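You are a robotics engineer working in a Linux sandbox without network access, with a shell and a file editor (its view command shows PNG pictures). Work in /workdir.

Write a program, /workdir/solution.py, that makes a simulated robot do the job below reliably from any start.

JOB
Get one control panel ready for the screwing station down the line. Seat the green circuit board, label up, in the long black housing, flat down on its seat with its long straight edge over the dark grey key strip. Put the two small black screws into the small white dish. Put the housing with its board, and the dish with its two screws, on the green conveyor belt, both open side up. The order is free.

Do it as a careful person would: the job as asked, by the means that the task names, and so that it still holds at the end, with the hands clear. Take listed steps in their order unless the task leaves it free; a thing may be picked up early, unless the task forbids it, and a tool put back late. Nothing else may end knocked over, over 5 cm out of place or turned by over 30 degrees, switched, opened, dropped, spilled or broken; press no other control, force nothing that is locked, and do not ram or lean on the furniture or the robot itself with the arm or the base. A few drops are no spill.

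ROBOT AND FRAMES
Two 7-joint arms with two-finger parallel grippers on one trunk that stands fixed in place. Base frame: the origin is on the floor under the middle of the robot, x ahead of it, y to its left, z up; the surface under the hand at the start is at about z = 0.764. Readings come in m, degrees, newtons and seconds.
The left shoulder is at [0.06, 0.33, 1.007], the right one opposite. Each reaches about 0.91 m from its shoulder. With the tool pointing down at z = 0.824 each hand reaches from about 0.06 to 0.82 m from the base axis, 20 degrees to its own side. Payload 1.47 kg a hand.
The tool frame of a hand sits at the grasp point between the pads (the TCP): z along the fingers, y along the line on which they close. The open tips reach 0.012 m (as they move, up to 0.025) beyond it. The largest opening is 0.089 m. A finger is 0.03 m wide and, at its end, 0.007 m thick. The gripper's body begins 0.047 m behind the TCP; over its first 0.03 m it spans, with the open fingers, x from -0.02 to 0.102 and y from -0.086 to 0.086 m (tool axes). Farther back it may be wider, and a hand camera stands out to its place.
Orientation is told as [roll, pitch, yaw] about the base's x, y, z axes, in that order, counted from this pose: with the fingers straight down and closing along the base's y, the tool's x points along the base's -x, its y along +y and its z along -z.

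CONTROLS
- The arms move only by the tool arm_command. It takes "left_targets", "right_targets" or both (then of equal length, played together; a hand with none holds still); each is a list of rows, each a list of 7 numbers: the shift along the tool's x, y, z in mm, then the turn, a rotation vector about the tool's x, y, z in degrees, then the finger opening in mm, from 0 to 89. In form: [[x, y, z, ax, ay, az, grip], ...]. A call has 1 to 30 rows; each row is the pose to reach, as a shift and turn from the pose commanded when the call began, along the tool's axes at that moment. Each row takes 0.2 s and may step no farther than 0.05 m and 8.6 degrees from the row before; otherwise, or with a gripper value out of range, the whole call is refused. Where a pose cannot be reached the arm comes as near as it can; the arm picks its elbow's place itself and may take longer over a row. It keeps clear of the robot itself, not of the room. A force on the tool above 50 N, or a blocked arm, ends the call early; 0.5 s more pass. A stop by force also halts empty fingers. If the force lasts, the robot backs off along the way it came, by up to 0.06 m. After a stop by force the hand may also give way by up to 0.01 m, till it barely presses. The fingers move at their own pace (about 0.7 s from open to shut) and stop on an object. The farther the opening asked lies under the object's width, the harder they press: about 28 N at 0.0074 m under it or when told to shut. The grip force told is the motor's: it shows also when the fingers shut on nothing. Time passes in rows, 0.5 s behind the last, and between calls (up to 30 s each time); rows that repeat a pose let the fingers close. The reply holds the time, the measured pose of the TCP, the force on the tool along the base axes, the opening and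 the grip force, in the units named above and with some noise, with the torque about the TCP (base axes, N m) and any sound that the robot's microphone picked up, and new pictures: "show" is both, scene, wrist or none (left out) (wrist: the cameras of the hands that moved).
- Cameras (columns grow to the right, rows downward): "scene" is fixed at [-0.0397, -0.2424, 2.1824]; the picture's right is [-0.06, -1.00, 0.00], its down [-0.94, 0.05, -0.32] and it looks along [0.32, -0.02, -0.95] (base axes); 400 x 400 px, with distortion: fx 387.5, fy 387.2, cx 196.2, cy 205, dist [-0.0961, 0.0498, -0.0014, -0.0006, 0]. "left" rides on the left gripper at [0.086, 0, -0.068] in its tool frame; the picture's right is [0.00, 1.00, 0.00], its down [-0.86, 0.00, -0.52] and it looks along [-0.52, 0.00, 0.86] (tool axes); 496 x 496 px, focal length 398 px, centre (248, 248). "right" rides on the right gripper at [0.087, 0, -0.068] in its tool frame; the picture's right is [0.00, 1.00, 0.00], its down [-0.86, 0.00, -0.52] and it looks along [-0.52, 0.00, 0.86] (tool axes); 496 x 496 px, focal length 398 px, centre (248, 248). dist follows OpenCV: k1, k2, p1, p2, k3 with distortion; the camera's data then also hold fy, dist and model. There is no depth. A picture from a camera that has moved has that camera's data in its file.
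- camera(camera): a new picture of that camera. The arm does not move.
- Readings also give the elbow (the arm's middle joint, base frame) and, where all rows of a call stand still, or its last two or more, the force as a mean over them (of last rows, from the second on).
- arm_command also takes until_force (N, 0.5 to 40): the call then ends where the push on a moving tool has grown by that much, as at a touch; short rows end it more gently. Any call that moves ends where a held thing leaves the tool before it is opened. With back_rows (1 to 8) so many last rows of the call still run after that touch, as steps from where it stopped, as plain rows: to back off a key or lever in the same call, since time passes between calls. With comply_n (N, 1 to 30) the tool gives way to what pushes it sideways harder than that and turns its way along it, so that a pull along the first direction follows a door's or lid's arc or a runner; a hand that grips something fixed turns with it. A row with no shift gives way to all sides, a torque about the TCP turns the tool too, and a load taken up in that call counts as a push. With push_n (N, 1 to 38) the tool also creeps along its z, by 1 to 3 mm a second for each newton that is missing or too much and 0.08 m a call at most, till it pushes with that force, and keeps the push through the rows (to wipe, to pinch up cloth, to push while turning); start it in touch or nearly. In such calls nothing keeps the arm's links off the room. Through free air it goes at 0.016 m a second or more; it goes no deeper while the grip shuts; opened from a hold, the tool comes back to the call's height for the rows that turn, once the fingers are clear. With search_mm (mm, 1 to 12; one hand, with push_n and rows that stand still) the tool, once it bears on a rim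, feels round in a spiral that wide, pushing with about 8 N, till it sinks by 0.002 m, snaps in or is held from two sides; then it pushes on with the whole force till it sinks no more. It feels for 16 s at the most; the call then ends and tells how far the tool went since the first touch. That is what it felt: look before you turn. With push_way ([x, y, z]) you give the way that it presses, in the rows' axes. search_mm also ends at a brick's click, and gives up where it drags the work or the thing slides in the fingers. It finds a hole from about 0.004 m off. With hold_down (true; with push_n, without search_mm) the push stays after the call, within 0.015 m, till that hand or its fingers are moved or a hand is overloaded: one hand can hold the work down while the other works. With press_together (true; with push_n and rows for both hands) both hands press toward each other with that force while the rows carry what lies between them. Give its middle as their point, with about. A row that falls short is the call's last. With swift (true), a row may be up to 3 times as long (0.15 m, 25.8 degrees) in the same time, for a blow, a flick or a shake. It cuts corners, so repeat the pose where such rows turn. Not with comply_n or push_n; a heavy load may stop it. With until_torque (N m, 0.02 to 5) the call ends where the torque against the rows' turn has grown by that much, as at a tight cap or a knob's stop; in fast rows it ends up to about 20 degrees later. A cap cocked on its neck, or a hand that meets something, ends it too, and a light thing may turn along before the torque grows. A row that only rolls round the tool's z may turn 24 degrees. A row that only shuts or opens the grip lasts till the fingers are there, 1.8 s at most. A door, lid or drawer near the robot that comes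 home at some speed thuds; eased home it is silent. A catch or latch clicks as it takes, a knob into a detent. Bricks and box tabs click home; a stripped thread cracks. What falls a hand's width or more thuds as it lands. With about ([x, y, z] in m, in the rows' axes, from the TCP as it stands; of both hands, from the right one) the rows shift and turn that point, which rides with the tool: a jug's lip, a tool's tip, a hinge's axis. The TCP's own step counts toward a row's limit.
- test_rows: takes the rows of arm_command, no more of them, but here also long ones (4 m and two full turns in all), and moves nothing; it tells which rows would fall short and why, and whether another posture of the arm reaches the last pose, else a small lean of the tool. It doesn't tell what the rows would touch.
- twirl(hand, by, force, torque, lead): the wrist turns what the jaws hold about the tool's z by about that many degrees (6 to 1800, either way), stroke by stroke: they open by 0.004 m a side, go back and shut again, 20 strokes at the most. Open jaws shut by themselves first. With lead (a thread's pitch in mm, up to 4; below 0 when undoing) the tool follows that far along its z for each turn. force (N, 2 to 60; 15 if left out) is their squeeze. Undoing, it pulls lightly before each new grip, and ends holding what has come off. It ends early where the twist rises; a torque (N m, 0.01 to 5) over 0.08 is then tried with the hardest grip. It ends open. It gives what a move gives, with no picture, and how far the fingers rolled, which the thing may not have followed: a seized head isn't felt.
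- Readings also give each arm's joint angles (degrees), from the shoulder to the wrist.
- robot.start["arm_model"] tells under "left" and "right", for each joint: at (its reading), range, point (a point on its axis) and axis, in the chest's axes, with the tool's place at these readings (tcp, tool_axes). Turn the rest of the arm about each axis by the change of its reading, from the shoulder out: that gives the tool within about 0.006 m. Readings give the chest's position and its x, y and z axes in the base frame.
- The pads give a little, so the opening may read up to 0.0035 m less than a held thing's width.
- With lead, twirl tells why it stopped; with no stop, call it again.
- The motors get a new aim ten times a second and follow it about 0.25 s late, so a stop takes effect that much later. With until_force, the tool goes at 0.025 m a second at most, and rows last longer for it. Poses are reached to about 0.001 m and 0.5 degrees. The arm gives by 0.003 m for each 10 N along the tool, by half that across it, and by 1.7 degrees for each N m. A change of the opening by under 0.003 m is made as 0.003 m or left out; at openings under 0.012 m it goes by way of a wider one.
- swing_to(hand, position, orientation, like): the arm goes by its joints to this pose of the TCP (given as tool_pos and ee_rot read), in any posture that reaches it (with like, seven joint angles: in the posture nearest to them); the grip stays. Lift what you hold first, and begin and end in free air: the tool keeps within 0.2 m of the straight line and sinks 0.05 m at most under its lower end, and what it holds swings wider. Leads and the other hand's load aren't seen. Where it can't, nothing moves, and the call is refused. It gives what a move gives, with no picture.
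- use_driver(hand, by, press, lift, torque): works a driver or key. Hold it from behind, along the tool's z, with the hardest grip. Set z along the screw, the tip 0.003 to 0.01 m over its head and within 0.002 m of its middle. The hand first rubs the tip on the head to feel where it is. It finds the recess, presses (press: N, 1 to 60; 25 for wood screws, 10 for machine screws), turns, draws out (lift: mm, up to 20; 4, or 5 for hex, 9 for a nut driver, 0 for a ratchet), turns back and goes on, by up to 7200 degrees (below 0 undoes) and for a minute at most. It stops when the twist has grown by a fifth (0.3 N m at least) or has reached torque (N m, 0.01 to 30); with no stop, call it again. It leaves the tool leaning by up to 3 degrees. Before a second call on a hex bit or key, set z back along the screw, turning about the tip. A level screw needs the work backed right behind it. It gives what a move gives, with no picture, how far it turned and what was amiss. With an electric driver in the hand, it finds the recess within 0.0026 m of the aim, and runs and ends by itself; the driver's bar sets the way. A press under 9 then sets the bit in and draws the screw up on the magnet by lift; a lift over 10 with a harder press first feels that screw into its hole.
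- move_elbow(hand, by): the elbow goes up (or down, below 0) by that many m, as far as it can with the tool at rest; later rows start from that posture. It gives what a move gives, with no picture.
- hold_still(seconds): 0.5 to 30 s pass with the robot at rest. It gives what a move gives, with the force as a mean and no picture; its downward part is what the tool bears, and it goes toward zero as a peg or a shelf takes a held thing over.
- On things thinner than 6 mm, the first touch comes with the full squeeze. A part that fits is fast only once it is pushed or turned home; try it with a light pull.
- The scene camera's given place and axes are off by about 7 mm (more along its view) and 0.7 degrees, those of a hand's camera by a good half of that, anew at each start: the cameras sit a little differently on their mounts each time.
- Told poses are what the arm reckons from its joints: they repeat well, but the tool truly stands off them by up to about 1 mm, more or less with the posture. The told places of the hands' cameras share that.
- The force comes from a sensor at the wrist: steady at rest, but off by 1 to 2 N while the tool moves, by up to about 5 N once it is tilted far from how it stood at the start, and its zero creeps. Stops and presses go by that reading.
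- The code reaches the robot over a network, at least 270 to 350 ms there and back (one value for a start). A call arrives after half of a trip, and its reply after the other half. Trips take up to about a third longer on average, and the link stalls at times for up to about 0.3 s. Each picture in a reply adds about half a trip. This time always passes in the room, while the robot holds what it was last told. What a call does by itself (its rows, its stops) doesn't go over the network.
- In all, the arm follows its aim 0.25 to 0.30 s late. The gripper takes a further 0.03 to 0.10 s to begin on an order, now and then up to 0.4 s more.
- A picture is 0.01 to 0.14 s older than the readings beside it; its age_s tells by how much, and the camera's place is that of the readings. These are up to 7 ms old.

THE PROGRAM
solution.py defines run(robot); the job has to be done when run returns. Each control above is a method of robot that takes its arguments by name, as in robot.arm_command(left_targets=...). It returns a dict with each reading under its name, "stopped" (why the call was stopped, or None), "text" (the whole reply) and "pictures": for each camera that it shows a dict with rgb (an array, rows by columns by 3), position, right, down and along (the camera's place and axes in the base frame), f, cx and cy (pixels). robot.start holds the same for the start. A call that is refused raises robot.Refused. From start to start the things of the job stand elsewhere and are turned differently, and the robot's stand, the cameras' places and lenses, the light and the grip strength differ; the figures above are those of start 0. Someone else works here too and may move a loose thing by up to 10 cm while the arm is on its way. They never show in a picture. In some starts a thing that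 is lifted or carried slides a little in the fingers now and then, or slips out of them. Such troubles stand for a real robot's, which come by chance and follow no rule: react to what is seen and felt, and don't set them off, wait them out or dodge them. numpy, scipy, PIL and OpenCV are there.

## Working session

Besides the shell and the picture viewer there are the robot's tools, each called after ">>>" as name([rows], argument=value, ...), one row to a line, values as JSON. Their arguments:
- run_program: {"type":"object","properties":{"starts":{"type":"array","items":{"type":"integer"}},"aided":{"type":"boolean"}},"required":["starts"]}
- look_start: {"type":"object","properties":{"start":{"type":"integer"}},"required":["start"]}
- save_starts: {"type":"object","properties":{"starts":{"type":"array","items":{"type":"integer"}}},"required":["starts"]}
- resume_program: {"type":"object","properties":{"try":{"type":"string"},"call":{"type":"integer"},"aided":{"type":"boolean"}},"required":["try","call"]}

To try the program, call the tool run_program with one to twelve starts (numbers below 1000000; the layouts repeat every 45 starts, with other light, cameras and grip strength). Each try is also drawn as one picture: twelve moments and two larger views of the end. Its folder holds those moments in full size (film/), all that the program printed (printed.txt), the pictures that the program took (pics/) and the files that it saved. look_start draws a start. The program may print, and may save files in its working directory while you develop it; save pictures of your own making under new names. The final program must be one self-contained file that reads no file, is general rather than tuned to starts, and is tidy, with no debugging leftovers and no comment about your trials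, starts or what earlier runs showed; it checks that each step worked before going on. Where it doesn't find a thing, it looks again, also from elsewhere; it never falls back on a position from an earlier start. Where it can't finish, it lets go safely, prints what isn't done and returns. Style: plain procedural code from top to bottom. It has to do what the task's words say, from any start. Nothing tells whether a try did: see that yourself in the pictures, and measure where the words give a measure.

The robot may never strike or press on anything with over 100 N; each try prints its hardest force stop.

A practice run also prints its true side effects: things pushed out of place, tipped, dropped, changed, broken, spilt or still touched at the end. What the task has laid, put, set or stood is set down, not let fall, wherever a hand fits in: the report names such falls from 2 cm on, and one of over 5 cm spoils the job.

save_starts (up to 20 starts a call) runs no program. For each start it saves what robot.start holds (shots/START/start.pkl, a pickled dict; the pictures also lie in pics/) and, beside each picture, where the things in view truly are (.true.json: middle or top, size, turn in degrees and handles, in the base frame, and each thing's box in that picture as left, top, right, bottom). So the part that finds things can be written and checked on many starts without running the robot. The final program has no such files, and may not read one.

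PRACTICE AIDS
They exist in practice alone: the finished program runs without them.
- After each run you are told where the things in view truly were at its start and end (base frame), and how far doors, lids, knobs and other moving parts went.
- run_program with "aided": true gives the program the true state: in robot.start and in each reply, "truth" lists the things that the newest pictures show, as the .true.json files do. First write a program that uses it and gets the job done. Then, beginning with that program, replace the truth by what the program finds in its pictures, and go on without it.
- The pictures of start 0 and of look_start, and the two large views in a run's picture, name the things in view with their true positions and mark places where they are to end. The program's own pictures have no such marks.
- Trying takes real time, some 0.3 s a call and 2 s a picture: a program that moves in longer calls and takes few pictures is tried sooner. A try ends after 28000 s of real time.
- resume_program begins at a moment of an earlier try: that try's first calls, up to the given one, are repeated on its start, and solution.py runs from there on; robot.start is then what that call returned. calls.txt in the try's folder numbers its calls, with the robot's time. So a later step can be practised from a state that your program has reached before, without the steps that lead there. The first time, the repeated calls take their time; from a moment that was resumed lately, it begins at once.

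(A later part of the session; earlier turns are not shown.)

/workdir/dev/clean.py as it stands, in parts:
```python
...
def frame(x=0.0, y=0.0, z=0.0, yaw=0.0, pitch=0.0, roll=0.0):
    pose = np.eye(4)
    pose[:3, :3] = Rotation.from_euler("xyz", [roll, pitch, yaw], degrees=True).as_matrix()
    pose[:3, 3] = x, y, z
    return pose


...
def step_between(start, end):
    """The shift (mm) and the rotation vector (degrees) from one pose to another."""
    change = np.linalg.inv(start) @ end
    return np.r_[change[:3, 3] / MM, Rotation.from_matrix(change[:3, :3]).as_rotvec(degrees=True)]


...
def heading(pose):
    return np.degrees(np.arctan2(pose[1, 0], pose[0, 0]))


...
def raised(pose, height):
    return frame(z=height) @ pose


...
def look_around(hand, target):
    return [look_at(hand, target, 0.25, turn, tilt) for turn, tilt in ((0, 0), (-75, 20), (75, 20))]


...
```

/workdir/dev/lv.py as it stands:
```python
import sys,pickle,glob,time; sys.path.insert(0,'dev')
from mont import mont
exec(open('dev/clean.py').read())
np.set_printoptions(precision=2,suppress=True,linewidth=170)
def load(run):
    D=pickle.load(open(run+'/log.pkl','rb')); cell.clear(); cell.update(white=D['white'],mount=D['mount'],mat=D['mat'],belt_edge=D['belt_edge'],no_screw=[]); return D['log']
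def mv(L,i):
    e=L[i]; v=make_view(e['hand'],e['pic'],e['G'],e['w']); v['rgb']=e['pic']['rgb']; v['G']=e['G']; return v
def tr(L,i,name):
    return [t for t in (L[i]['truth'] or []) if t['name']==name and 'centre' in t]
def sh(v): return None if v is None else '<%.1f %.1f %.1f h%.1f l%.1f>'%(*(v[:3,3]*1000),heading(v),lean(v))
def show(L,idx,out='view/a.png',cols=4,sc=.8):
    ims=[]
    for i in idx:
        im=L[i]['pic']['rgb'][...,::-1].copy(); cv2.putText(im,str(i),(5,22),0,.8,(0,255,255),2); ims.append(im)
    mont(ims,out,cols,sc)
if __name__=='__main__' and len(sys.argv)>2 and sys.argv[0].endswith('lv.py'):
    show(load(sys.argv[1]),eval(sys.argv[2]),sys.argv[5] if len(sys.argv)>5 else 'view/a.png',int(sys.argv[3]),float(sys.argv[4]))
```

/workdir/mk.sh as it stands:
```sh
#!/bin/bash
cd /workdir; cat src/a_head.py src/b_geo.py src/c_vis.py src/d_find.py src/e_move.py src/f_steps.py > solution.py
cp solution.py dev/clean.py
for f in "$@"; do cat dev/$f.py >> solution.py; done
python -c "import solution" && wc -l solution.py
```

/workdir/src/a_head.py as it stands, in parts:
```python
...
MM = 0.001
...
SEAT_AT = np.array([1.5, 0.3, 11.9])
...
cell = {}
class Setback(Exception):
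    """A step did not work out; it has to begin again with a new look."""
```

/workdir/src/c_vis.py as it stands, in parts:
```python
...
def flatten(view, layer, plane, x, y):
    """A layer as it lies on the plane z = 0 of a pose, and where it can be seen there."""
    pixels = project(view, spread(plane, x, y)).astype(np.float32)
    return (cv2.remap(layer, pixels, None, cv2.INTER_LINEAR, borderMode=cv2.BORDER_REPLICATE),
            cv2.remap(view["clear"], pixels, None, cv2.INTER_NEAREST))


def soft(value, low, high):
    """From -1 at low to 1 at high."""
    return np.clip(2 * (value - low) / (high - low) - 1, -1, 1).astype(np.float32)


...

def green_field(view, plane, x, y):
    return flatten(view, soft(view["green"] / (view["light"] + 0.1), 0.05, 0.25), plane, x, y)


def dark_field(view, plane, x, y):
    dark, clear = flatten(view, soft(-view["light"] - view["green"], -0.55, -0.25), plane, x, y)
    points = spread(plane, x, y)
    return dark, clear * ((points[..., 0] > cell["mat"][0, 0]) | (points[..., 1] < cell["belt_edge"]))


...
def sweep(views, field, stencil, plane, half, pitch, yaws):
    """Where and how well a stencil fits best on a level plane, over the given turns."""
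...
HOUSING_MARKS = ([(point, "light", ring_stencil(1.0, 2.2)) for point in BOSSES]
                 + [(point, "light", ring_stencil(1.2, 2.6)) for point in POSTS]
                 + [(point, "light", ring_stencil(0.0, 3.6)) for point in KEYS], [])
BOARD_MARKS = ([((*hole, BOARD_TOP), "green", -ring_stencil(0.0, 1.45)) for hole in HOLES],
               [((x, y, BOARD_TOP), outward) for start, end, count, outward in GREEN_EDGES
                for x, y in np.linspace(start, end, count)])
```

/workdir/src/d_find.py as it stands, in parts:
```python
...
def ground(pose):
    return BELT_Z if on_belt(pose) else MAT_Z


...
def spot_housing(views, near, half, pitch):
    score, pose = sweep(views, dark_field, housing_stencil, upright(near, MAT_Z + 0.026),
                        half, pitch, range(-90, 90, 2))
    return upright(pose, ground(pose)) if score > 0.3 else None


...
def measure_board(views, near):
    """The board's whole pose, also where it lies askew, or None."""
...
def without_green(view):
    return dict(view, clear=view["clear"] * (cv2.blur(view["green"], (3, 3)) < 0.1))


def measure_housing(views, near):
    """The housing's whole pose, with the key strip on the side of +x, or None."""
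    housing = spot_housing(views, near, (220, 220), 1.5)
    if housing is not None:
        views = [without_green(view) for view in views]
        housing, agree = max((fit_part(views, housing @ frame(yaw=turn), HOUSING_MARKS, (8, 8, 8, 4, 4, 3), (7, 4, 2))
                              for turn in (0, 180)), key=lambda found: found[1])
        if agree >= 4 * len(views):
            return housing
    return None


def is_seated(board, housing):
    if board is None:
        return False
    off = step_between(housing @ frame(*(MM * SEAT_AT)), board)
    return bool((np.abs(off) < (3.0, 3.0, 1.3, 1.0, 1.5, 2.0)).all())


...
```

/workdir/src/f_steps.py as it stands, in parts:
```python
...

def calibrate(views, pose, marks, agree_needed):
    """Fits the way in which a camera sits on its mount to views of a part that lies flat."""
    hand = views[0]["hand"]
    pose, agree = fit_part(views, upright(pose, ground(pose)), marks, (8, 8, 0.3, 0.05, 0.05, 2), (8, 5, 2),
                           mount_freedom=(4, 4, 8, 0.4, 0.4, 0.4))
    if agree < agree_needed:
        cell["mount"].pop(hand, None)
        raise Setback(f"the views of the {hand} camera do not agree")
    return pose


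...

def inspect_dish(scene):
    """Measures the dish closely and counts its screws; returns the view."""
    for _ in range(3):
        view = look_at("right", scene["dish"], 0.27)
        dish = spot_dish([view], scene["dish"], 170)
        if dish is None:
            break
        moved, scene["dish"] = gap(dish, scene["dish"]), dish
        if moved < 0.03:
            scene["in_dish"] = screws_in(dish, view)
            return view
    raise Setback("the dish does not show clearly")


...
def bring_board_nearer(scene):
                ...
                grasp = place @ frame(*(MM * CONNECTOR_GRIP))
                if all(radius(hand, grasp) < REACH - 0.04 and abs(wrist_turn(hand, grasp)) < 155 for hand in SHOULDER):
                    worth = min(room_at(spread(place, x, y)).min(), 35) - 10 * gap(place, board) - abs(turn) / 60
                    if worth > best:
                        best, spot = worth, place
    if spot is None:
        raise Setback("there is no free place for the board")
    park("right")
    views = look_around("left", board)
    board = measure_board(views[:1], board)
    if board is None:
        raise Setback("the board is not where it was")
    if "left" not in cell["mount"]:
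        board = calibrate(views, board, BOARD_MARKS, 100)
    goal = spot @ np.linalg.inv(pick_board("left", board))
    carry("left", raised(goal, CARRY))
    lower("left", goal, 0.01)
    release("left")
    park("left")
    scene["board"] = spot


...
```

View /workdir/view/a.png

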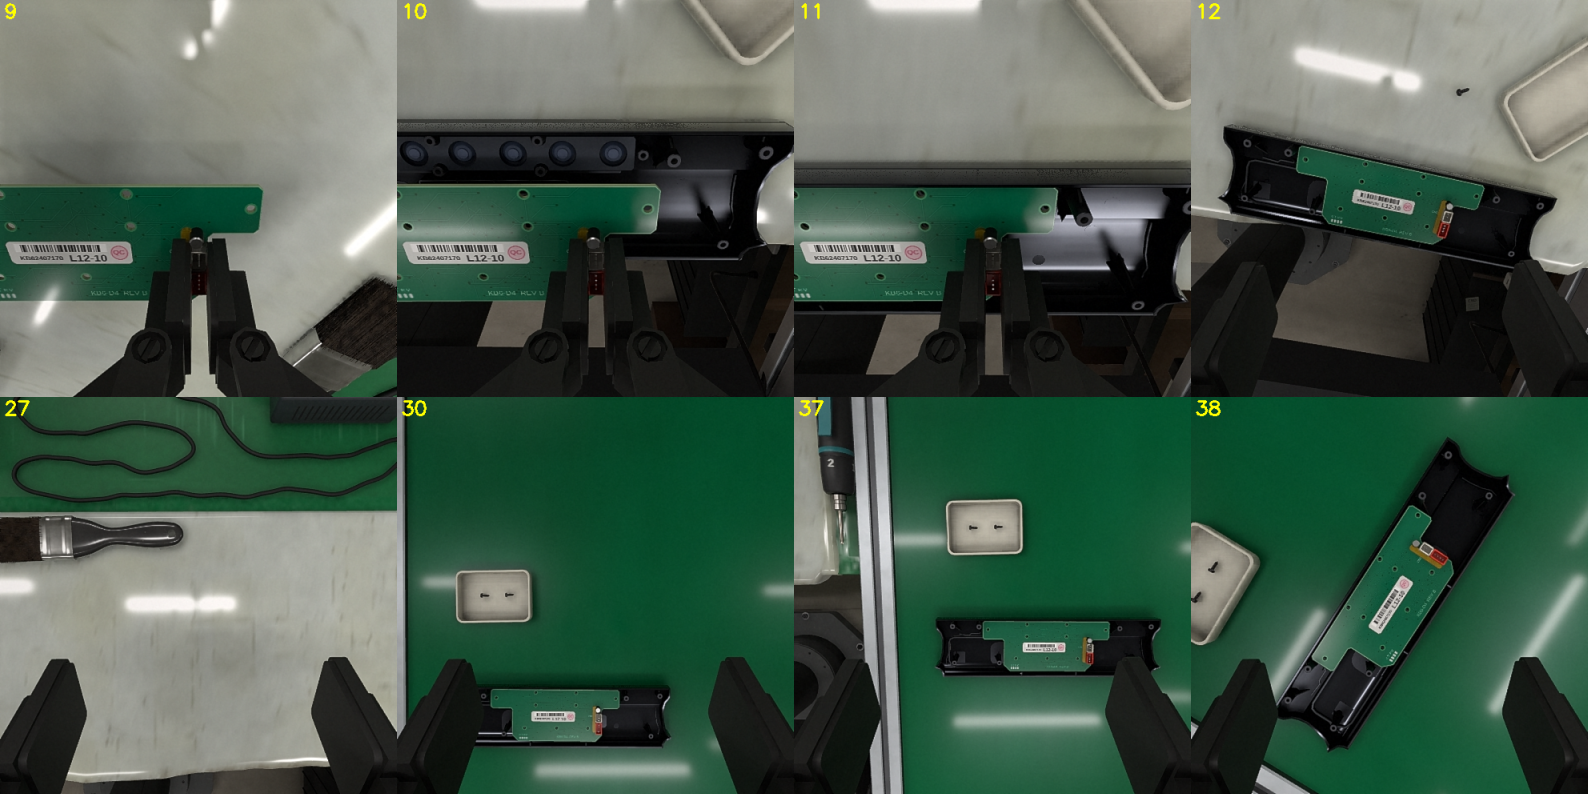

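```bash
cd /workdir; python - <<'E'
s=open('src/c_vis.py').read()
s=s.replace('''def green_field(view, plane, x, y):
    return flatten(view, soft(view["green"] / (view["light"] + 0.1), 0.05, 0.25), plane, x, y)
''','''def greenness(view):
    return soft(view["green"] / (view["light"] + 0.1), 0.05, 0.25)


def green_field(view, plane, x, y):
    return flatten(view, greenness(view), plane, x, y)
''')
s=s.replace('''soft(-view["light"] - view["green"], -0.55, -0.25)''','''np.minimum(soft(-view["light"], -0.6, -0.3), -greenness(view))''')
open('src/c_vis.py','w').write(s)
s=open('src/d_find.py').read()
a=s.index('def measure_housing'); b=s.index('def is_seated')
s=s[:a]+'''def measure_housing(views, near):
    """The housing's whole pose, with the key strip on the side of +x, or None."""
    housing = spot_housing(views, near, (220, 220), 1.5)
    if housing is not None:
        views = [without_green(view) for view in views]
        guesses = [housing @ frame(MM * aside, yaw=turn) for aside in (0, -6, 6) for turn in (0, 180)]
        housing, agree = max((fit_part(views, guess, HOUSING_MARKS, (8, 8, 10, 4, 4, 3), (6, 4, 2))
                              for guess in guesses), key=lambda fit: fit[1])
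        if agree >= 4 + 2 * len(views):
            return housing
    return None


'''+s[b:]
open('src/d_find.py','w').write(s)
s=open('src/f_steps.py').read()
a=s.index('def calibrate'); b=s.index('def inspect_dish')
s=s[:a]+'''def calibrate(views, near, measure, marks, agree_needed):
    """Fits the way in which a camera sits on its mount to views of a part that lies flat."""
    hand = views[0]["hand"]
    seen = [(view, measure([view], near)) for view in views]
    seen = [(view, pose) for view, pose in seen if pose is not None]
    if len(seen) < 2:
        raise Setback(f"the {hand} camera has too few clear views")
    # Each view shows the part off its true place by the camera's shift on its mount.
    terms = np.vstack([np.c_[-view["camera"][:3, :3], np.eye(3, 2)] for view, _ in seen])
    places = np.concatenate([pose[:3, 3] - (0, 0, ground(pose)) for _, pose in seen])
    *shift, x, y = np.linalg.lstsq(terms, places, rcond=None)[0]
    cell["mount"][hand] = frame(*shift)
    pose = frame(x, y, ground(seen[0][1]), heading(seen[0][1]))
    _, agree = fit_part(views, pose, marks, (5, 5, 0.3, 0.05, 0.05, 2), (5, 3, 2), (5, 5, 8, 0.4, 0.4, 0.4))
    if agree < agree_needed:
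        del cell["mount"][hand]
        raise Setback(f"the views of the {hand} camera do not agree")


def inspect_panel(scene):
    """Measures the housing closely, and the board if it lies in or on it."""
    views = look_around("right", raised(scene["housing"], 0.015))
    if "right" not in cell["mount"]:
        calibrate(views, scene["housing"], measure_housing, HOUSING_MARKS, 25)
    housing = measure_housing(views, scene["housing"])
    if housing is None:
        raise Setback("the housing does not show clearly")
    board = measure_board(views, housing @ frame(*(MM * SEAT_AT)))
    scene.update(housing=housing, seated=is_seated(board, housing))
    if board is not None:
        scene["board"] = board


'''+s[b:]
s=s.replace('''    views = look_around("left", board)
    board = measure_board(views[:1], board)
    if board is None:
        raise Setback("the board is not where it was")
    if "left" not in cell["mount"]:
        board = calibrate(views, board, BOARD_MARKS, 100)
''','''    if "left" not in cell["mount"]:
        calibrate(look_around("left", board), board, measure_board, BOARD_MARKS, 100)
''')
open('src/f_steps.py','w').write(s)
E
./mk.sh; cat > dev/t9.py <<'E'
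exec(open('dev/lv.py').read())
L=load('runs/009_start3'); H=frame(.301,-.716,.764)
for I in ((27,28,29,30),(34,35,36,37),(38,39,40)):
    V=[mv(L,i) for i in I]; s,P=sweep(V,dark_field,housing_stencil,frame(.5,-.31,.786),(330,650),2,range(-90,90,2)); print(I,'%.2f'%s,sh(P))
_f=fit_part
def fit_part(*a,**k):
    r=_f(*a,**k); N.append(r[1]); return r
for run,I in [('runs/009_start2',(4,5,6)),('runs/009_start2',(11,12,13)),('runs/009_start2',(18,19,20)),('runs/009_start3',(4,5,6)),('runs/009_start9',(4,5,6)),('runs/009_start23',(4,5,6)),('runs/008_start0',(4,5,6)),('runs/009_start9',(8,9,10)),('runs/009_start23',(8,9,10))]:
    L=load(run); old=dict(cell['mount']); cell['mount']={}; V=[mv(L,i) for i in I]; N=[]; t0=time.time(); h=V[0]['hand']
    c=tr(L,I[0],'panel housing' if h=='right' else 'circuit board')[0]['centre']
    try:
        calibrate(V,frame(*c[:2],.76),*((measure_housing,HOUSING_MARKS,25) if h=='right' else (measure_board,BOARD_MARKS,100)))
        print(run[5:],N,step_between(np.eye(4),cell['mount'][h]),step_between(np.eye(4),old.get(h,np.eye(4))),'%.1fs'%(time.time()-t0))
    except Setback as e: print(run,N,e)
E
python dev/t9.py
```

```text
1073 solution.py
(27, 28, 29, 30) 0.45 <302.0 -716.0 786.0 h0.0 l0.0>
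(34, 35, 36, 37) 0.63 <304.0 -716.0 786.0 h0.0 l0.0>
(38, 39, 40) 0.71 <302.0 -716.0 786.0 h0.0 l0.0>
009_start2 [2, 4, 16, 4, 2, 4, 16, 1, 16, 0, 0, 4, 18, 2, 18, 2, 18, 2, 50] [-0.91 -6.38  6.55 -0.07  0.13  0.08] [0. 0. 0. 0. 0. 0.] 2.6s
009_start2 [1, 3, 17, 4, 1, 4, 18, 3, 18, 0, 1, 4, 18, 0, 18, 0, 18, 3, 52] [-0.53 -6.01  6.31  0.02  0.07  0.08] [0. 0. 0. 0. 0. 0.] 2.6s
009_start2 [1, 3, 17, 1, 2, 4, 17, 2, 17, 0, 1, 4, 17, 3, 17, 1, 17, 2, 51] [-0.9  -6.85  6.66 -0.14  0.17  0.04] [0. 0. 0. 0. 0. 0.] 2.9s
009_start3 [18, 4, 18, 0, 0, 4, 19, 0, 19, 0, 19, 3, 15, 4, 15, 2, 1, 3, 52] [-0.63 -1.74 -6.81  0.06  0.37  0.17] [-0.75 -1.5  -6.85  0.11  0.39  0.18] 2.8s
009_start9 [17, 3, 17, 0, 0, 4, 14, 0, 14, 0, 0, 4, 14, 2, 14, 2, 14, 3, 45] [ 3.59 -5.28  6.14  0.3  -0.02 -0.02] [ 3.44 -5.18  6.1   0.33  0.01 -0.07] 2.6s
009_start23 [18, 3, 18, 2, 1, 3, 19, 1, 19, 1, 19, 3, 14, 2, 14, 2, 2, 2, 51] [-2.09  1.37 -2.44  0.16  0.13  0.05] [-2.04  1.31 -2.46  0.15  0.12  0.07] 3.1s
008_start0 [18, 3, 18, 0, 0, 4, 18, 1, 18, 0, 17, 5, 15, 2, 2, 1, 15, 3, 51] [-2.25  0.13 -1.2  -0.04 -0.26 -0.16] [-2.33  0.11 -1.18 -0.05 -0.24 -0.11] 2.7s
009_start9 [69, 69, 68, 206] [-1.38  1.43 -3.74 -0.04  0.51  0.07] [-1.44  1.35 -3.76 -0.06  0.52  0.09] 1.7s
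009_start23 [68, 68, 68, 195] [-5.42 -1.08  8.95 -0.12  0.6   0.51] [-5.25 -1.05  8.94 -0.11  0.56  0.53] 1.7s
```

```bash
cd /workdir && cat mk.sh && wc -l src/*.py && cat src/a_head.py src/b_geo.py src/c_vis.py
```

```text
#!/bin/bash
cd /workdir; cat src/a_head.py src/b_geo.py src/c_vis.py src/d_find.py src/e_move.py src/f_steps.py > solution.py
cp solution.py dev/clean.py
for f in "$@"; do cat dev/$f.py >> solution.py; done
python -c "import solution" && wc -l solution.py
   53 src/a_head.py
  111 src/b_geo.py
  196 src/c_vis.py
  174 src/d_find.py
  158 src/e_move.py
  381 src/f_steps.py
 1073 total
"""Gets one control panel and its two screws ready on the conveyor belt.

Poses are 4 x 4 matrices in the base frame, in metres. A hand's pose has its origin at the
TCP, z up into the wrist, x toward the hand's camera and y along the line on which the
fingers close. A part's pose has its origin under the part's middle, where it stands, and
y along its length. The shapes of the parts and the finger openings are in millimetres.
"""
import cv2
import numpy as np
from scipy.optimize import least_squares
from scipy.spatial.transform import Rotation

MM = 0.001
MAT_Z = 0.760
BELT_Z = 0.764
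SAFE_Z = 0.90
CARRY = 0.042
ROUNDS = 8

SHOULDER = {"left": np.array([0.06, 0.33]), "right": np.array([0.06, -0.33])}
PARK = {"left": (0.33, 0.42, 1.06, -90), "right": (0.36, -0.55, 1.06, -30)}
REACH = 0.68
CAMERA_AT = np.array([0.086, 0.0, 0.068])
CAMERA_SLANT = 31.1
TOOL_SIGNS = np.array([1, -1, -1, 1, -1, -1])

# The housing has its key strip, and the board its long straight edge, on the side of +x.
BOSSES = [(21.7, -70.3, 14.6), (21.7, 67.8, 14.6), (13.6, -24.2, 14.6), (13.6, 22.2, 14.6),
          (28.3, -24.3, 14.6), (28.4, 22.3, 14.6), (-12.8, -38.3, 14.6), (-12.8, -2.3, 14.6),
          (-12.8, 34.7, 14.6)]
POSTS = [(-16.9, -108.2, 28.6), (26.1, -119.1, 22.6), (25.7, -80.2, 29.8), (-13.8, 55.6, 30.6),
         (-13.8, 106.7, 30.4), (27.7, 78.6, 29.9), (27.7, 108.5, 28.0)]
KEYS = [(21.2, y, 11.1) for y in (-57.2, -34.5, -12.3, 10.5, 32.2, 54.6)]
SEAT_AT = np.array([1.5, 0.3, 11.9])
BOARD_TOP = 4.1
CONNECTOR_GRIP = np.array([-5.0, -50.5, 28.6])
HOLES = [(19.8, 67.9), (19.8, -70.2), (11.8, 22.3), (26.4, 22.3), (11.8, -24.4), (26.4, -24.4),
         (-14.8, 34.8), (-14.8, -2.3), (-14.8, -38.4)]
# Edges of the board and of its label: start, end, number of points, heading away from the green.
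GREEN_EDGES = [((29.15, -68), (29.15, 68), 18, 0), ((-29.15, -42), (-29.15, 38), 11, 180),
               ((14, -73.75), (25, -73.75), 3, -90), ((14, 73.6), (25, 73.6), 3, 90),
               ((8.9, -68), (8.9, -62), 2, 180), ((8.9, 55), (8.9, 68), 3, 180),
               ((-18, 48.3), (2, 48.3), 4, 90), ((-7.1, -19), (-7.1, 23), 6, 0),
               ((4.75, -19), (4.75, 23), 6, 180), ((-3.5, -23.3), (1.2, -23.3), 2, 90),
               ((-3.5, 27.0), (1.2, 27.0), 2, -90)]
DISH_HEIGHT = 0.018
DISH_FLOOR = 0.0025

cell = {}


class Setback(Exception):
    """A step did not work out; it has to begin again with a new look."""


# ---------------------------------------------------------------- poses and shapes

def frame(x=0.0, y=0.0, z=0.0, yaw=0.0, pitch=0.0, roll=0.0):
    pose = np.eye(4)
    pose[:3, :3] = Rotation.from_euler("xyz", [roll, pitch, yaw], degrees=True).as_matrix()
    pose[:3, 3] = x, y, z
    return pose


def shifted(step):
    """The pose for a shift (mm) followed by a rotation vector (degrees)."""
    pose = frame(*(MM * np.asarray(step[:3])))
    pose[:3, :3] = Rotation.from_rotvec(step[3:], degrees=True).as_matrix()
    return pose


def step_between(start, end):
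    """The shift (mm) and the rotation vector (degrees) from one pose to another."""
    change = np.linalg.inv(start) @ end
    return np.r_[change[:3, 3] / MM, Rotation.from_matrix(change[:3, :3]).as_rotvec(degrees=True)]


def apply(pose, points):
    return np.asarray(points) @ pose[:3, :3].T + pose[:3, 3]


def heading(pose):
    return np.degrees(np.arctan2(pose[1, 0], pose[0, 0]))


def lean(pose):
    return np.degrees(np.arccos(np.clip(pose[2, 2], -1, 1)))


def wrap(angle):
    return (angle + 180) % 360 - 180


def gap(first, second):
    return np.linalg.norm(first[:2, 3] - second[:2, 3])


def raised(pose, height):
    return frame(z=height) @ pose


def upright(pose, z):
    return frame(*pose[:2, 3], z, heading(pose))


def local(pose, points):
    """The x and y (mm) of points of the base frame in a pose's own axes."""
    inside = apply(np.linalg.inv(pose), points) / MM
    return inside[..., 0], inside[..., 1]


def grid(half_x, half_y, pitch):
    count_x, count_y = round(half_x / pitch), round(half_y / pitch)
    return np.mgrid[-count_x:count_x + 1, -count_y:count_y + 1].astype(np.float32) * pitch


def spread(pose, x, y):
    """The reverse of local."""
    return apply(pose, MM * np.stack([x, y, 0 * x], axis=-1))


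def box(x, y, half_x, half_y, corner=0.0):
    """Distance from a rectangle with rounded corners, below 0 inside it."""
    u, v = np.abs(x) - half_x + corner, np.abs(y) - half_y + corner
    return np.hypot(np.maximum(u, 0), np.maximum(v, 0)) + np.minimum(np.maximum(u, v), 0) - corner


def board_edge(x, y):
    body = np.maximum(box(x, y + 2.8, 29.3, 51.3), (np.abs(y + 2.8) - x - 73.6) * 0.707)
    return np.minimum(body, box(x - 19.0, y, 10.3, 73.9, 2.5))


def board_print(x, y):
    """Distance from the label and the connector, which are not green."""
    return np.minimum(box(x + 1.15, y - 1.85, 5.85, 25.15, 1.0), box(x + 4.0, y + 50.0, 16.0, 5.0))


def housing_edge(x, y):
    return box(x, y, 35.0, 127.0)


def dish_edge(x, y):
    return box(x, y, 30.0, 42.5, 6.0)


def board_stencil(x, y):
    edge = board_edge(x, y)
    return np.where(edge < 0, np.where(board_print(x, y) < 0, -2.5, 1.0), -1.0 * (edge < 10))


def housing_stencil(x, y):
    edge = housing_edge(x, y)
    return np.where(edge < 0, np.where(np.abs(y) > 76, 1.0, 0.15), -1.0 * (edge < 10))


def dish_stencil(x, y):
    off_rim = np.abs(dish_edge(x, y) + 1.2)
    return np.where(off_rim < 1.3, 1.0, -0.4 * (off_rim > 2.0) * (off_rim < 5.0))


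def ring_stencil(inner, outer):
    radius = np.hypot(*grid(outer + 1.3, outer + 1.3, 0.2))
    ring = ((radius >= inner) & (radius < outer)).astype(np.float32)
    return cv2.GaussianBlur(ring, (0, 0), 1.5)


# ---------------------------------------------------------------- pictures

def make_view(hand, picture, hand_pose, opening):
    """A picture as layers of light and greenness, with its camera and a mask of the fingers."""
    rgb = picture["rgb"].astype(np.float32)
    if hand not in cell["white"]:
        total = rgb.sum(axis=2)
        low, high = np.percentile(total, [65, 90])
        cell["white"][hand] = np.median(rgb[(total >= low) & (total <= high)], axis=0)
    red, green, blue = np.moveaxis(rgb / cell["white"][hand], 2, 0)
    camera = frame(*picture["position"])
    axes = np.stack([picture["right"], picture["down"], picture["along"]], axis=1)
    camera[:3, :3] = Rotation.from_matrix(axes).as_matrix()
    view = {"hand": hand, "camera": camera, "f": picture["f"],
            "centre": np.array([picture["cx"], picture["cy"]]) - 0.5,
            "red": red, "light": (red + green + blue) / 3, "green": green - (red + blue) / 2,
            "tint": np.maximum(np.abs(red - green), np.abs(blue - green))}
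    hidden = np.zeros(red.shape, np.uint8)
    for side in (-1, 1):
        for link in (((14, 7, 0), (16, 17, 48)), ((17, 20, 45), (20, 40, 72))):
            corners = [(front * x, side * (opening / 2 + y), z - finger_length(opening))
                       for x, outer, z in link for y in (0, outer) for front in (-1, 1)]
            pixels = project(view, apply(hand_pose, MM * np.array(corners)))
            cv2.fillConvexPoly(hidden, cv2.convexHull(pixels.astype(np.int32)), 1)
    margin = 15 if hand in cell["mount"] else 49
    view["clear"] = 1 - cv2.dilate(hidden, np.ones((margin, margin))).astype(np.float32)
    return view


def finger_length(opening):
    """How far the finger tips reach beyond the TCP (mm)."""
    return np.interp(opening, [30, 50, 70, 89], [24.7, 22.6, 18.3, 12.0])


def true_camera(view):
    return view["camera"] @ cell["mount"].get(view["hand"], np.eye(4))


def project(view, points, camera=None):
    camera = true_camera(view) if camera is None else camera
    seen = (np.asarray(points) - camera[:3, 3]) @ camera[:3, :3]
    return seen[..., :2] / np.maximum(seen[..., 2:], 0.01) * view["f"] + view["centre"]


def flatten(view, layer, plane, x, y):
    """A layer as it lies on the plane z = 0 of a pose, and where it can be seen there."""
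    pixels = project(view, spread(plane, x, y)).astype(np.float32)
    return (cv2.remap(layer, pixels, None, cv2.INTER_LINEAR, borderMode=cv2.BORDER_REPLICATE),
            cv2.remap(view["clear"], pixels, None, cv2.INTER_NEAREST))


def soft(value, low, high):
    """From -1 at low to 1 at high."""
    return np.clip(2 * (value - low) / (high - low) - 1, -1, 1).astype(np.float32)


def disc(size):
    return cv2.getStructuringElement(cv2.MORPH_ELLIPSE, (size, size))


def greenness(view):
    return soft(view["green"] / (view["light"] + 0.1), 0.05, 0.25)


def green_field(view, plane, x, y):
    return flatten(view, greenness(view), plane, x, y)


def dark_field(view, plane, x, y):
    dark, clear = flatten(view, np.minimum(soft(-view["light"], -0.6, -0.3), -greenness(view)), plane, x, y)
    points = spread(plane, x, y)
    return dark, clear * ((points[..., 0] > cell["mat"][0, 0]) | (points[..., 1] < cell["belt_edge"]))


def rim_field(view, plane, x, y):
    light, clear = flatten(view, view["light"], plane, x, y)
    ridge = cv2.morphologyEx(light, cv2.MORPH_TOPHAT, disc(7))
    return np.clip(ridge / 0.08, 0, 1) * (light > 0.5), clear


def mat_field(view, plane, x, y):
    return flatten(view, soft(view["light"] - 2 * view["tint"], 0.35, 0.55), plane, x, y)


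def mosaic(views, field, plane, x, y):
    """The mean of a field over the views that see each point; 0 where none does."""
    parts = [field(view, plane, x, y) for view in views]
    return sum(value * clear for value, clear in parts) / np.maximum(sum(clear for _, clear in parts), 1)


def sweep(views, field, stencil, plane, half, pitch, yaws):
    """Where and how well a stencil fits best on a level plane, over the given turns."""
    x, y = grid(*half, pitch)
    seen = mosaic(views, field, plane, x, y)
    u, v = grid(145, 145, pitch)
    size = np.hypot(u, v)[stencil(u, v) != 0].max()
    u, v = grid(size, size, pitch)
    best = -np.inf, None
    for yaw in yaws:
        cos, sin = np.cos(np.radians(yaw)), np.sin(np.radians(yaw))
        kernel = stencil(cos * u + sin * v, cos * v - sin * u).astype(np.float32)
        kernel /= np.abs(kernel).sum()
        scores = cv2.filter2D(seen, -1, kernel, borderType=cv2.BORDER_CONSTANT)
        at = np.unravel_index(scores.argmax(), scores.shape)
        if scores[at] > best[0]:
            best = scores[at], plane @ frame(MM * x[at], MM * y[at], 0, yaw)
    return best


def match_rings(view, pose, rings, search):
    """The round marks of a part that show within search mm of their place.

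    Each match is the mark's point on the part, its pixel, and the ways in which it counts.
    """
    matches = []
    for point, layer, stencil in rings:
        half = 0.2 * (len(stencil) // 2)
        plane = pose @ frame(*(MM * np.array(point)))
        patch, clear = flatten(view, view[layer], plane, *grid(half + search, half + search, 0.2))
        scores = cv2.matchTemplate(patch, stencil, cv2.TM_CCOEFF_NORMED)
        row, column = np.unravel_index(scores.argmax(), scores.shape)
        whole = clear[row:row + len(stencil), column:column + len(stencil)].all()
        within = 0 < row < len(scores) - 1 and 0 < column < len(scores) - 1
        if scores[row, column] > 0.55 and whole and within:
            shift = 0.2 * MM * (np.array([row, column]) - len(scores) // 2)
            matches.append((point, project(view, apply(plane, [*shift, 0])), np.eye(2)))
    return matches


def match_edges(view, pose, edges, search):
    """The same for points where the board's green gives way to its pale border or its label."""
    matches = []
    across, along = grid(search + 2.4, 2.0, 0.1)
    for point, outward in edges:
        plane = pose @ frame(*(MM * np.array(point)), outward)
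        red, clear = flatten(view, view["red"], plane, across, along)
        green, _ = flatten(view, view["green"], plane, across, along)
        red, green = (cv2.GaussianBlur(patch.mean(axis=1), (0, 0), 1.5).ravel() for patch in (red, green))
        at = np.arange(24, len(red) - 24)
        rise, drop = red[at + 3] - red[at - 3], green[at - 12] - green[at + 24]
        best = (rise * np.clip(drop, 0, 0.1)).argmax()
        if rise[best] > 0.04 and drop[best] > 0.04 and 0 < best < len(at) - 1 and clear[best + 14:best + 34].all():
            shift = MM * across[at[best], 0]
            pixel, further = project(view, apply(plane, [[shift, 0, 0], [shift, MM, 0]]))
            way = (further - pixel) / np.linalg.norm(further - pixel)
            matches.append((point, pixel, np.eye(2) - np.outer(way, way)))
    return matches


def fit_part(views, pose, marks, freedom, searches=(5, 2), mount_freedom=(0,) * 6):
    """Fits a part's pose to its marks; returns it with the number of marks that agree.

    freedom tells how far the pose may be off (mm, degrees). With mount_freedom the way in
    which the camera sits on its mount is fitted, too.
    """
    hand, first = views[0]["hand"], pose
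    mount = cell["mount"].get(hand, np.eye(4))
    scale = np.r_[freedom, mount_freedom]

    def misses(unknown):
        step = unknown * scale
        part, seat = first @ shifted(step[:6]), mount @ shifted(step[6:])
        return np.concatenate([
            np.einsum("nij,nj->ni", ways, project(view, apply(part, MM * points), view["camera"] @ seat) - pixels)
            for view, points, pixels, ways in found])

    def errors(unknown):
        miss = misses(unknown)
        damped = miss / (1 + (miss ** 2).sum(axis=1, keepdims=True) / softness ** 2) ** 0.4
        return np.r_[damped.ravel() / 0.4, unknown]

    unknown = np.zeros(12)
    for search in searches:
        found = []
        for view in views:
            matches = match_rings(view, pose, marks[0], search) + match_edges(view, pose, marks[1], search)
            if matches:
                found.append((view, *map(np.array, zip(*matches))))
        if not found:
            return first, 0
        for softness in (3.0 * search, 1.0):
            unknown = least_squares(errors, unknown, max_nfev=30).x
        pose = first @ shifted(unknown[:6] * scale[:6])
        if any(mount_freedom):
            cell["mount"][hand] = mount @ shifted(unknown[6:] * scale[6:])
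    return pose, int((np.linalg.norm(misses(unknown), axis=1) < 1.5).sum())


HOUSING_MARKS = ([(point, "light", ring_stencil(1.0, 2.2)) for point in BOSSES]
                 + [(point, "light", ring_stencil(1.2, 2.6)) for point in POSTS]
                 + [(point, "light", ring_stencil(0.0, 3.6)) for point in KEYS], [])
BOARD_MARKS = ([((*hole, BOARD_TOP), "green", -ring_stencil(0.0, 1.45)) for hole in HOLES],
               [((x, y, BOARD_TOP), outward) for start, end, count, outward in GREEN_EDGES
                for x, y in np.linspace(start, end, count)])
```

```bash
cd /workdir && cat src/d_find.py src/e_move.py
```

```text
# ---------------------------------------------------------------- finding the things

def on_belt(pose, edge_of=None):
    """Whether a part's middle, or with its outline all of it, lies over the belt."""
    if edge_of is None:
        return pose[1, 3] < cell["belt_edge"]
    x, y = grid(40, 130, 5)
    return spread(pose, x, y)[edge_of(x, y) <= 0][:, 1].max() < cell["belt_edge"] - 0.015


def ground(pose):
    return BELT_Z if on_belt(pose) else MAT_Z


def find_belt_edge(view):
    """The y at which the wide green belt begins."""
    plane = frame(*view["camera"][:2, 3], BELT_Z)
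    x, y = grid(60, 220, 2)
    green = (mosaic([view], green_field, plane, x + 100, y) > 0).mean(axis=0) > 0.5
    width = np.argmin(np.r_[green, False])
    if not 100 < width < len(green):
        raise Setback("the edge of the belt is not in sight")
    return plane[1, 3] + MM * y[0, width]


def find_mat(views, plane, half):
    """The lowest and the highest x and y of the white mat."""
    x, y = grid(*half, 3)
    white = cv2.morphologyEx(np.uint8(mosaic(views, mat_field, plane, x, y) > 0), cv2.MORPH_OPEN, disc(9))
    rows, columns = (np.flatnonzero(count > 0.35 * count.max()) for count in (white.sum(axis=1), white.sum(axis=0)))
    if len(rows) < 50 or len(columns) < 50:
        raise Setback("the mat is not in sight")
    return spread(plane, x, y)[rows[[0, -1]], columns[[0, -1]], :2]


def spot_board(views, near, half, pitch):
    score, pose = sweep(views, green_field, board_stencil, upright(near, near[2, 3] + MM * BOARD_TOP),
                        half, pitch, range(0, 360, 4))
    return raised(pose, -MM * BOARD_TOP) if score > 0.4 else None


def spot_housing(views, near, half, pitch):
    score, pose = sweep(views, dark_field, housing_stencil, upright(near, MAT_Z + 0.026),
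                        half, pitch, range(-90, 90, 2))
    return upright(pose, ground(pose)) if score > 0.3 else None


def spot_dish(views, near=None, half=240):
    """The dish by its rim, near a place or else below each view's camera."""
    found = []
    for view in views:
        middle = frame(*(view["camera"] if near is None else near)[:2, 3])
        found.append(sweep([view], rim_field, dish_stencil, raised(middle, ground(middle) + DISH_HEIGHT),
                           (half, half), 1, range(-90, 90, 3)))
    score, pose = max(found, key=lambda fit: fit[0])
    return upright(pose, ground(pose)) if score > 0.22 else None


def measure_board(views, near):
    """The board's whole pose, also where it lies askew, or None."""
    board = spot_board(views[:1], near, (170, 170), 1.5)
    if board is not None:
        board, agree = fit_part(views, board, BOARD_MARKS, (8, 8, 20, 10, 10, 4), (5, 3, 1.5))
        if agree >= 24 * len(views):
            return board
    return None


def without_green(view):
    return dict(view, clear=view["clear"] * (cv2.blur(view["green"], (3, 3)) < 0.1))


def measure_housing(views, near):
    """The housing's whole pose, with the key strip on the side of +x, or None."""
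    housing = spot_housing(views, near, (220, 220), 1.5)
    if housing is not None:
        views = [without_green(view) for view in views]
        guesses = [housing @ frame(MM * aside, yaw=turn) for aside in (0, -6, 6) for turn in (0, 180)]
        housing, agree = max((fit_part(views, guess, HOUSING_MARKS, (8, 8, 10, 4, 4, 3), (6, 4, 2))
                              for guess in guesses), key=lambda fit: fit[1])
        if agree >= 4 + 2 * len(views):
            return housing
    return None


def is_seated(board, housing):
    if board is None:
        return False
    off = step_between(housing @ frame(*(MM * SEAT_AT)), board)
    return bool((np.abs(off) < (3.0, 3.0, 1.3, 1.0, 1.5, 2.0)).all())


def spot_screws(view, near, half):
    """Small black blobs alone on white or green: the pose of each, with x along it, and its area."""
    plane = frame(*near[:2, 3], ground(near) + 0.003)
    x, y = grid(half, half, 0.5)
    (light, clear), (tint, _), (green, _) = (flatten(view, view[layer], plane, x, y)
                                             for layer in ("light", "tint", "green"))
    light = cv2.blur(light, (3, 3))
    plain = ((light > 0.3) & (tint < 0.2 * light)) | (green > 0.1)
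    dark = light < 0.65 * cv2.morphologyEx(light, cv2.MORPH_CLOSE, disc(29))
    _, labels, stats, centres = cv2.connectedComponentsWithStats(np.uint8(dark))
    distance = np.hypot(*grid(14, 14, 0.5))
    ring = (distance > 8) & (distance < 12)
    screws = []
    for label in np.flatnonzero((stats[:, cv2.CC_STAT_AREA] > 30) & (stats[:, 2:4].max(axis=1) < 50)):
        column, row = np.round(centres[label]).astype(int)
        window = np.s_[max(row - 28, 0):row + 29, max(column - 28, 0):column + 29]
        if light[window].shape != ring.shape or plain[window][ring].mean() < 0.6:
            continue
        shade = light[window] / np.median(light[window][ring])
        core = np.unravel_index(np.where(labels[window] == label, shade, 9).argmin(), shade.shape)
        pieces = cv2.connectedComponents(np.uint8(shade < (1 + shade[core]) / 2))[1]
        blob = pieces == pieces[core]
        area = blob.sum() / 4
        if shade[core] < 0.55 and 12 < area < 100 and distance[blob].max() < 13 and clear[window][blob].all():
            points = np.stack([x[window][blob], y[window][blob]], axis=1)
            along = np.linalg.eigh(np.cov(points.T))[1][:, 1]
            pose = plane @ frame(*(MM * points.mean(axis=0)), 0, np.degrees(np.arctan2(along[1], along[0])))
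            screws.append((upright(pose, ground(pose)), area))
    return screws


def covers(part, edge_of, pose, margin):
    return part is not None and edge_of(*local(part, pose[:3, 3])) < margin


def bare(views, plane, x, y):
    """Where there is nothing but white or green ground."""
    return (mosaic(views, mat_field, plane, x, y) > 0) | (mosaic(views, green_field, plane, x, y) > 0)


def loose_screws(views, scene):
    """The screws that lie neither in the dish nor where a closer look has shown none."""
    screws = []
    for view in views:
        for screw, _ in spot_screws(view, view["camera"], 240):
            low, high = cell["mat"][:, 0]
            over_table = ((on_belt(screw) or low - 0.01 < screw[0, 3] < high + 0.04)
                          and bare(views, screw, *grid(12, 12, 2)).mean() > 0.65)
            taken = (covers(scene["dish"], dish_edge, screw, 0) or covers(scene["board"], board_edge, screw, 0)
                     or covers(scene["housing"], housing_edge, screw, -5))
            if over_table and not taken and all(gap(screw, other) > 0.012 for other in screws + cell["no_screw"]):
                screws.append(screw)
    return screws


def screws_in(dish, view):
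    """The screws in the dish; two that touch are told apart by their size."""
    return [screw for screw, area in spot_screws(view, dish, 70) if covers(dish, dish_edge, screw, -1)
            for _ in range(1 if area < 60 else 2)]


def room_map(views, near, half, dish, mine):
    """A function that tells how far (mm) points are from all that is no bare mat or belt.

    mine tells which points belong to the thing that is to be moved.
    """
    plane = frame(*near[:2, 3], ground(near))
    x, y = grid(*half, 1)
    points = spread(plane, x, y)
    free = cv2.medianBlur(np.uint8(bare(views, plane, x, y)), 3) > 0
    if dish is not None:
        free &= dish_edge(*local(dish, points)) > 0
    room = cv2.distanceTransform(np.uint8(free | mine(points)), cv2.DIST_L2, 5)

    def room_at(places):
        rows, columns = (np.clip(np.round(value + size).astype(int), 0, 2 * size)
                         for value, size in zip(local(plane, places), half))
        return room[rows, columns]

    return room_at


# ---------------------------------------------------------------- moving the hands

def hand_pose(hand):
    roll, pitch, yaw = cell["reply"][hand + "_ee_rot"]
    return frame(*cell["reply"][hand + "_tool_pos"], yaw, pitch, roll) @ frame(yaw=180)


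def width(hand):
    return cell["reply"][hand + "_width"] / MM


def bearing(hand, pose):
    x, y = pose[:2, 3] - SHOULDER[hand]
    return np.degrees(np.arctan2(y, x))


def radius(hand, pose):
    return np.linalg.norm(pose[:2, 3] - SHOULDER[hand])


def wrist_turn(hand, pose):
    """About how far the right wrist, or the left one the other way, is turned in a pose."""
    return wrap(bearing(hand, pose) - heading(pose))


def command(hand, poses, **options):
    """Sends a hand through up to 30 poses and returns why it was stopped, if it was."""
    here = hand_pose(hand)
    rows = [np.r_[step_between(here, pose) * TOOL_SIGNS, cell["opening"][hand]].tolist() for pose in poses]
    cell["reply"] = cell["robot"].arm_command(**{hand + "_targets": rows}, **options)
    return cell["reply"]["stopped"]


def grip(hand, opening):
    cell["opening"][hand] = opening
    command(hand, [hand_pose(hand)] * 2)


def line(start, end, stride):
    step = step_between(start, end)
    count = int(np.ceil(max(np.linalg.norm(step[:3]) / stride, np.linalg.norm(step[3:]) / 6, 1)))
    return [start @ shifted(step * k / count) for k in range(1, count + 1)]


def move(hand, goal, stride=25):
    poses = line(hand_pose(hand), goal, stride)
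    for first in range(0, len(poses), 30):
        stopped = command(hand, poses[first:first + 30])
        if stopped:
            raise Setback(f"the {hand} hand was stopped: {stopped}")
    off = step_between(hand_pose(hand), goal)
    if np.linalg.norm(off[:3]) > 8 or np.linalg.norm(off[3:]) > 4:
        raise Setback(f"the {hand} hand fell short of its goal")


def lower(hand, goal, beyond):
    """Lowers a hand to a touch, slowly near the goal; returns how far above it (mm) it ends."""
    for _ in range(2):
        here = hand_pose(hand)
        near = raised(goal, np.clip(here[2, 3] - goal[2, 3], -beyond, 0.004))
        stopped = command(hand, (line(here, near, 5) + line(near, raised(goal, -beyond), 1.5))[:30], until_force=4)
        height = (hand_pose(hand)[2, 3] - goal[2, 3]) / MM
        if not stopped or height < 1.5:
            break
    return height


def fly(hand, goal, opening=89):
    """Takes an empty hand to a pose by way of a safe height, with the elbow up."""
    here = hand_pose(hand)
    if here[2, 3] < SAFE_Z - 0.01:
        move(hand, raised(here, SAFE_Z - here[2, 3]))
    if opening != cell["opening"][hand]:
        grip(hand, opening)
    above = raised(goal, max(SAFE_Z - goal[2, 3], 0))
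    side = 1 if hand == "right" else -1
    posture = np.array([side * bearing(hand, goal), 0, 0, 120, 0, 60,
                        side * np.clip(wrist_turn(hand, goal), -160, 160)])
    angles = Rotation.from_matrix((above @ frame(yaw=180))[:3, :3]).as_euler("xyz", degrees=True)
    cell["reply"] = cell["robot"].swing_to(hand=hand, position=above[:3, 3].tolist(),
                                           orientation=angles.tolist(), like=posture.tolist())
    if cell["reply"]["stopped"]:
        raise Setback(f"the {hand} hand was stopped: {cell['reply']['stopped']}")
    if goal[2, 3] < SAFE_Z:
        move(hand, goal)


def park(hand):
    fly(hand, frame(*PARK[hand]))


def look(hand):
    command(hand, [hand_pose(hand)], show="wrist")
    return make_view(hand, cell["reply"]["pictures"][hand], hand_pose(hand), width(hand))


def look_at(hand, target, distance, turn=0, tilt=0):
    """A picture of a place from above; near the shoulder and far from it the view has to slant."""
    tilt = max(tilt, min(200 * (0.47 - radius(hand, target)), CAMERA_SLANT))
    sight = frame(*target[:3, 3], bearing(hand, target) + turn, tilt) @ frame(z=distance)
    fly(hand, sight @ frame(pitch=-CAMERA_SLANT) @ frame(*-CAMERA_AT))
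    return look(hand)


def look_around(hand, target):
    return [look_at(hand, target, 0.25, turn, tilt) for turn, tilt in ((0, 0), (-75, 20), (75, 20))]


def holds(hand):
    return hand in cell["held"] and width(hand) > cell["opening"][hand] + 1.5


def take(hand, opening, least, most, name):
    """Shuts the fingers on a thing of a known width and lifts it."""
    release = cell["opening"][hand]
    grip(hand, opening)
    if not least < width(hand) < most:
        grip(hand, release)
        raise Setback(f"the fingers did not get hold of the {name}")
    cell["held"][hand] = {"name": name, "release": release, "from": hand_pose(hand), "way": []}


def carry(hand, goal):
    """Moves a held thing on a straight line, turning it the way that the wrist has room for."""
    here = hand_pose(hand)
    cell["held"][hand]["way"].append(here)
    wrist = cell["reply"][hand + "_joint angles"][6] * (1 if hand == "right" else -1)
    wrist += bearing(hand, goal) - bearing(hand, here)
    turn = min(wrap(heading(goal) - heading(here)) + np.array([0, -360, 360]), key=lambda by: abs(wrist - by))
    legs = int(abs(turn) // 120) + 1
    for share in np.arange(1, legs) / legs:
        move(hand, frame(*(here[:3, 3] + share * (goal[:3, 3] - here[:3, 3])), heading(here) + share * turn))
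    move(hand, goal)
    if not holds(hand):
        raise Setback(f"the {cell['held'][hand]['name']} slipped out of the fingers")


def release(hand, opening=None):
    """Opens the fingers and draws them straight back."""
    held = cell["held"].pop(hand)
    grip(hand, held["release"] if opening is None else opening)
    move(hand, hand_pose(hand) @ frame(z=0.04), stride=12)


def put_back(hand):
    """After a setback: sets down what the hand still holds, where it was taken if that works."""
    if holds(hand):
        rest = cell["held"][hand]["from"]
        try:
            for pose in cell["held"][hand]["way"][:0:-1]:
                carry(hand, pose)
        except (Setback, cell["robot"].Refused) as trouble:
            print("On the way back:", trouble)
        lower(hand, raised(hand_pose(hand), rest[2, 3] - hand_pose(hand)[2, 3]), 0.02)
        release(hand)
    cell["held"].pop(hand, None)
```

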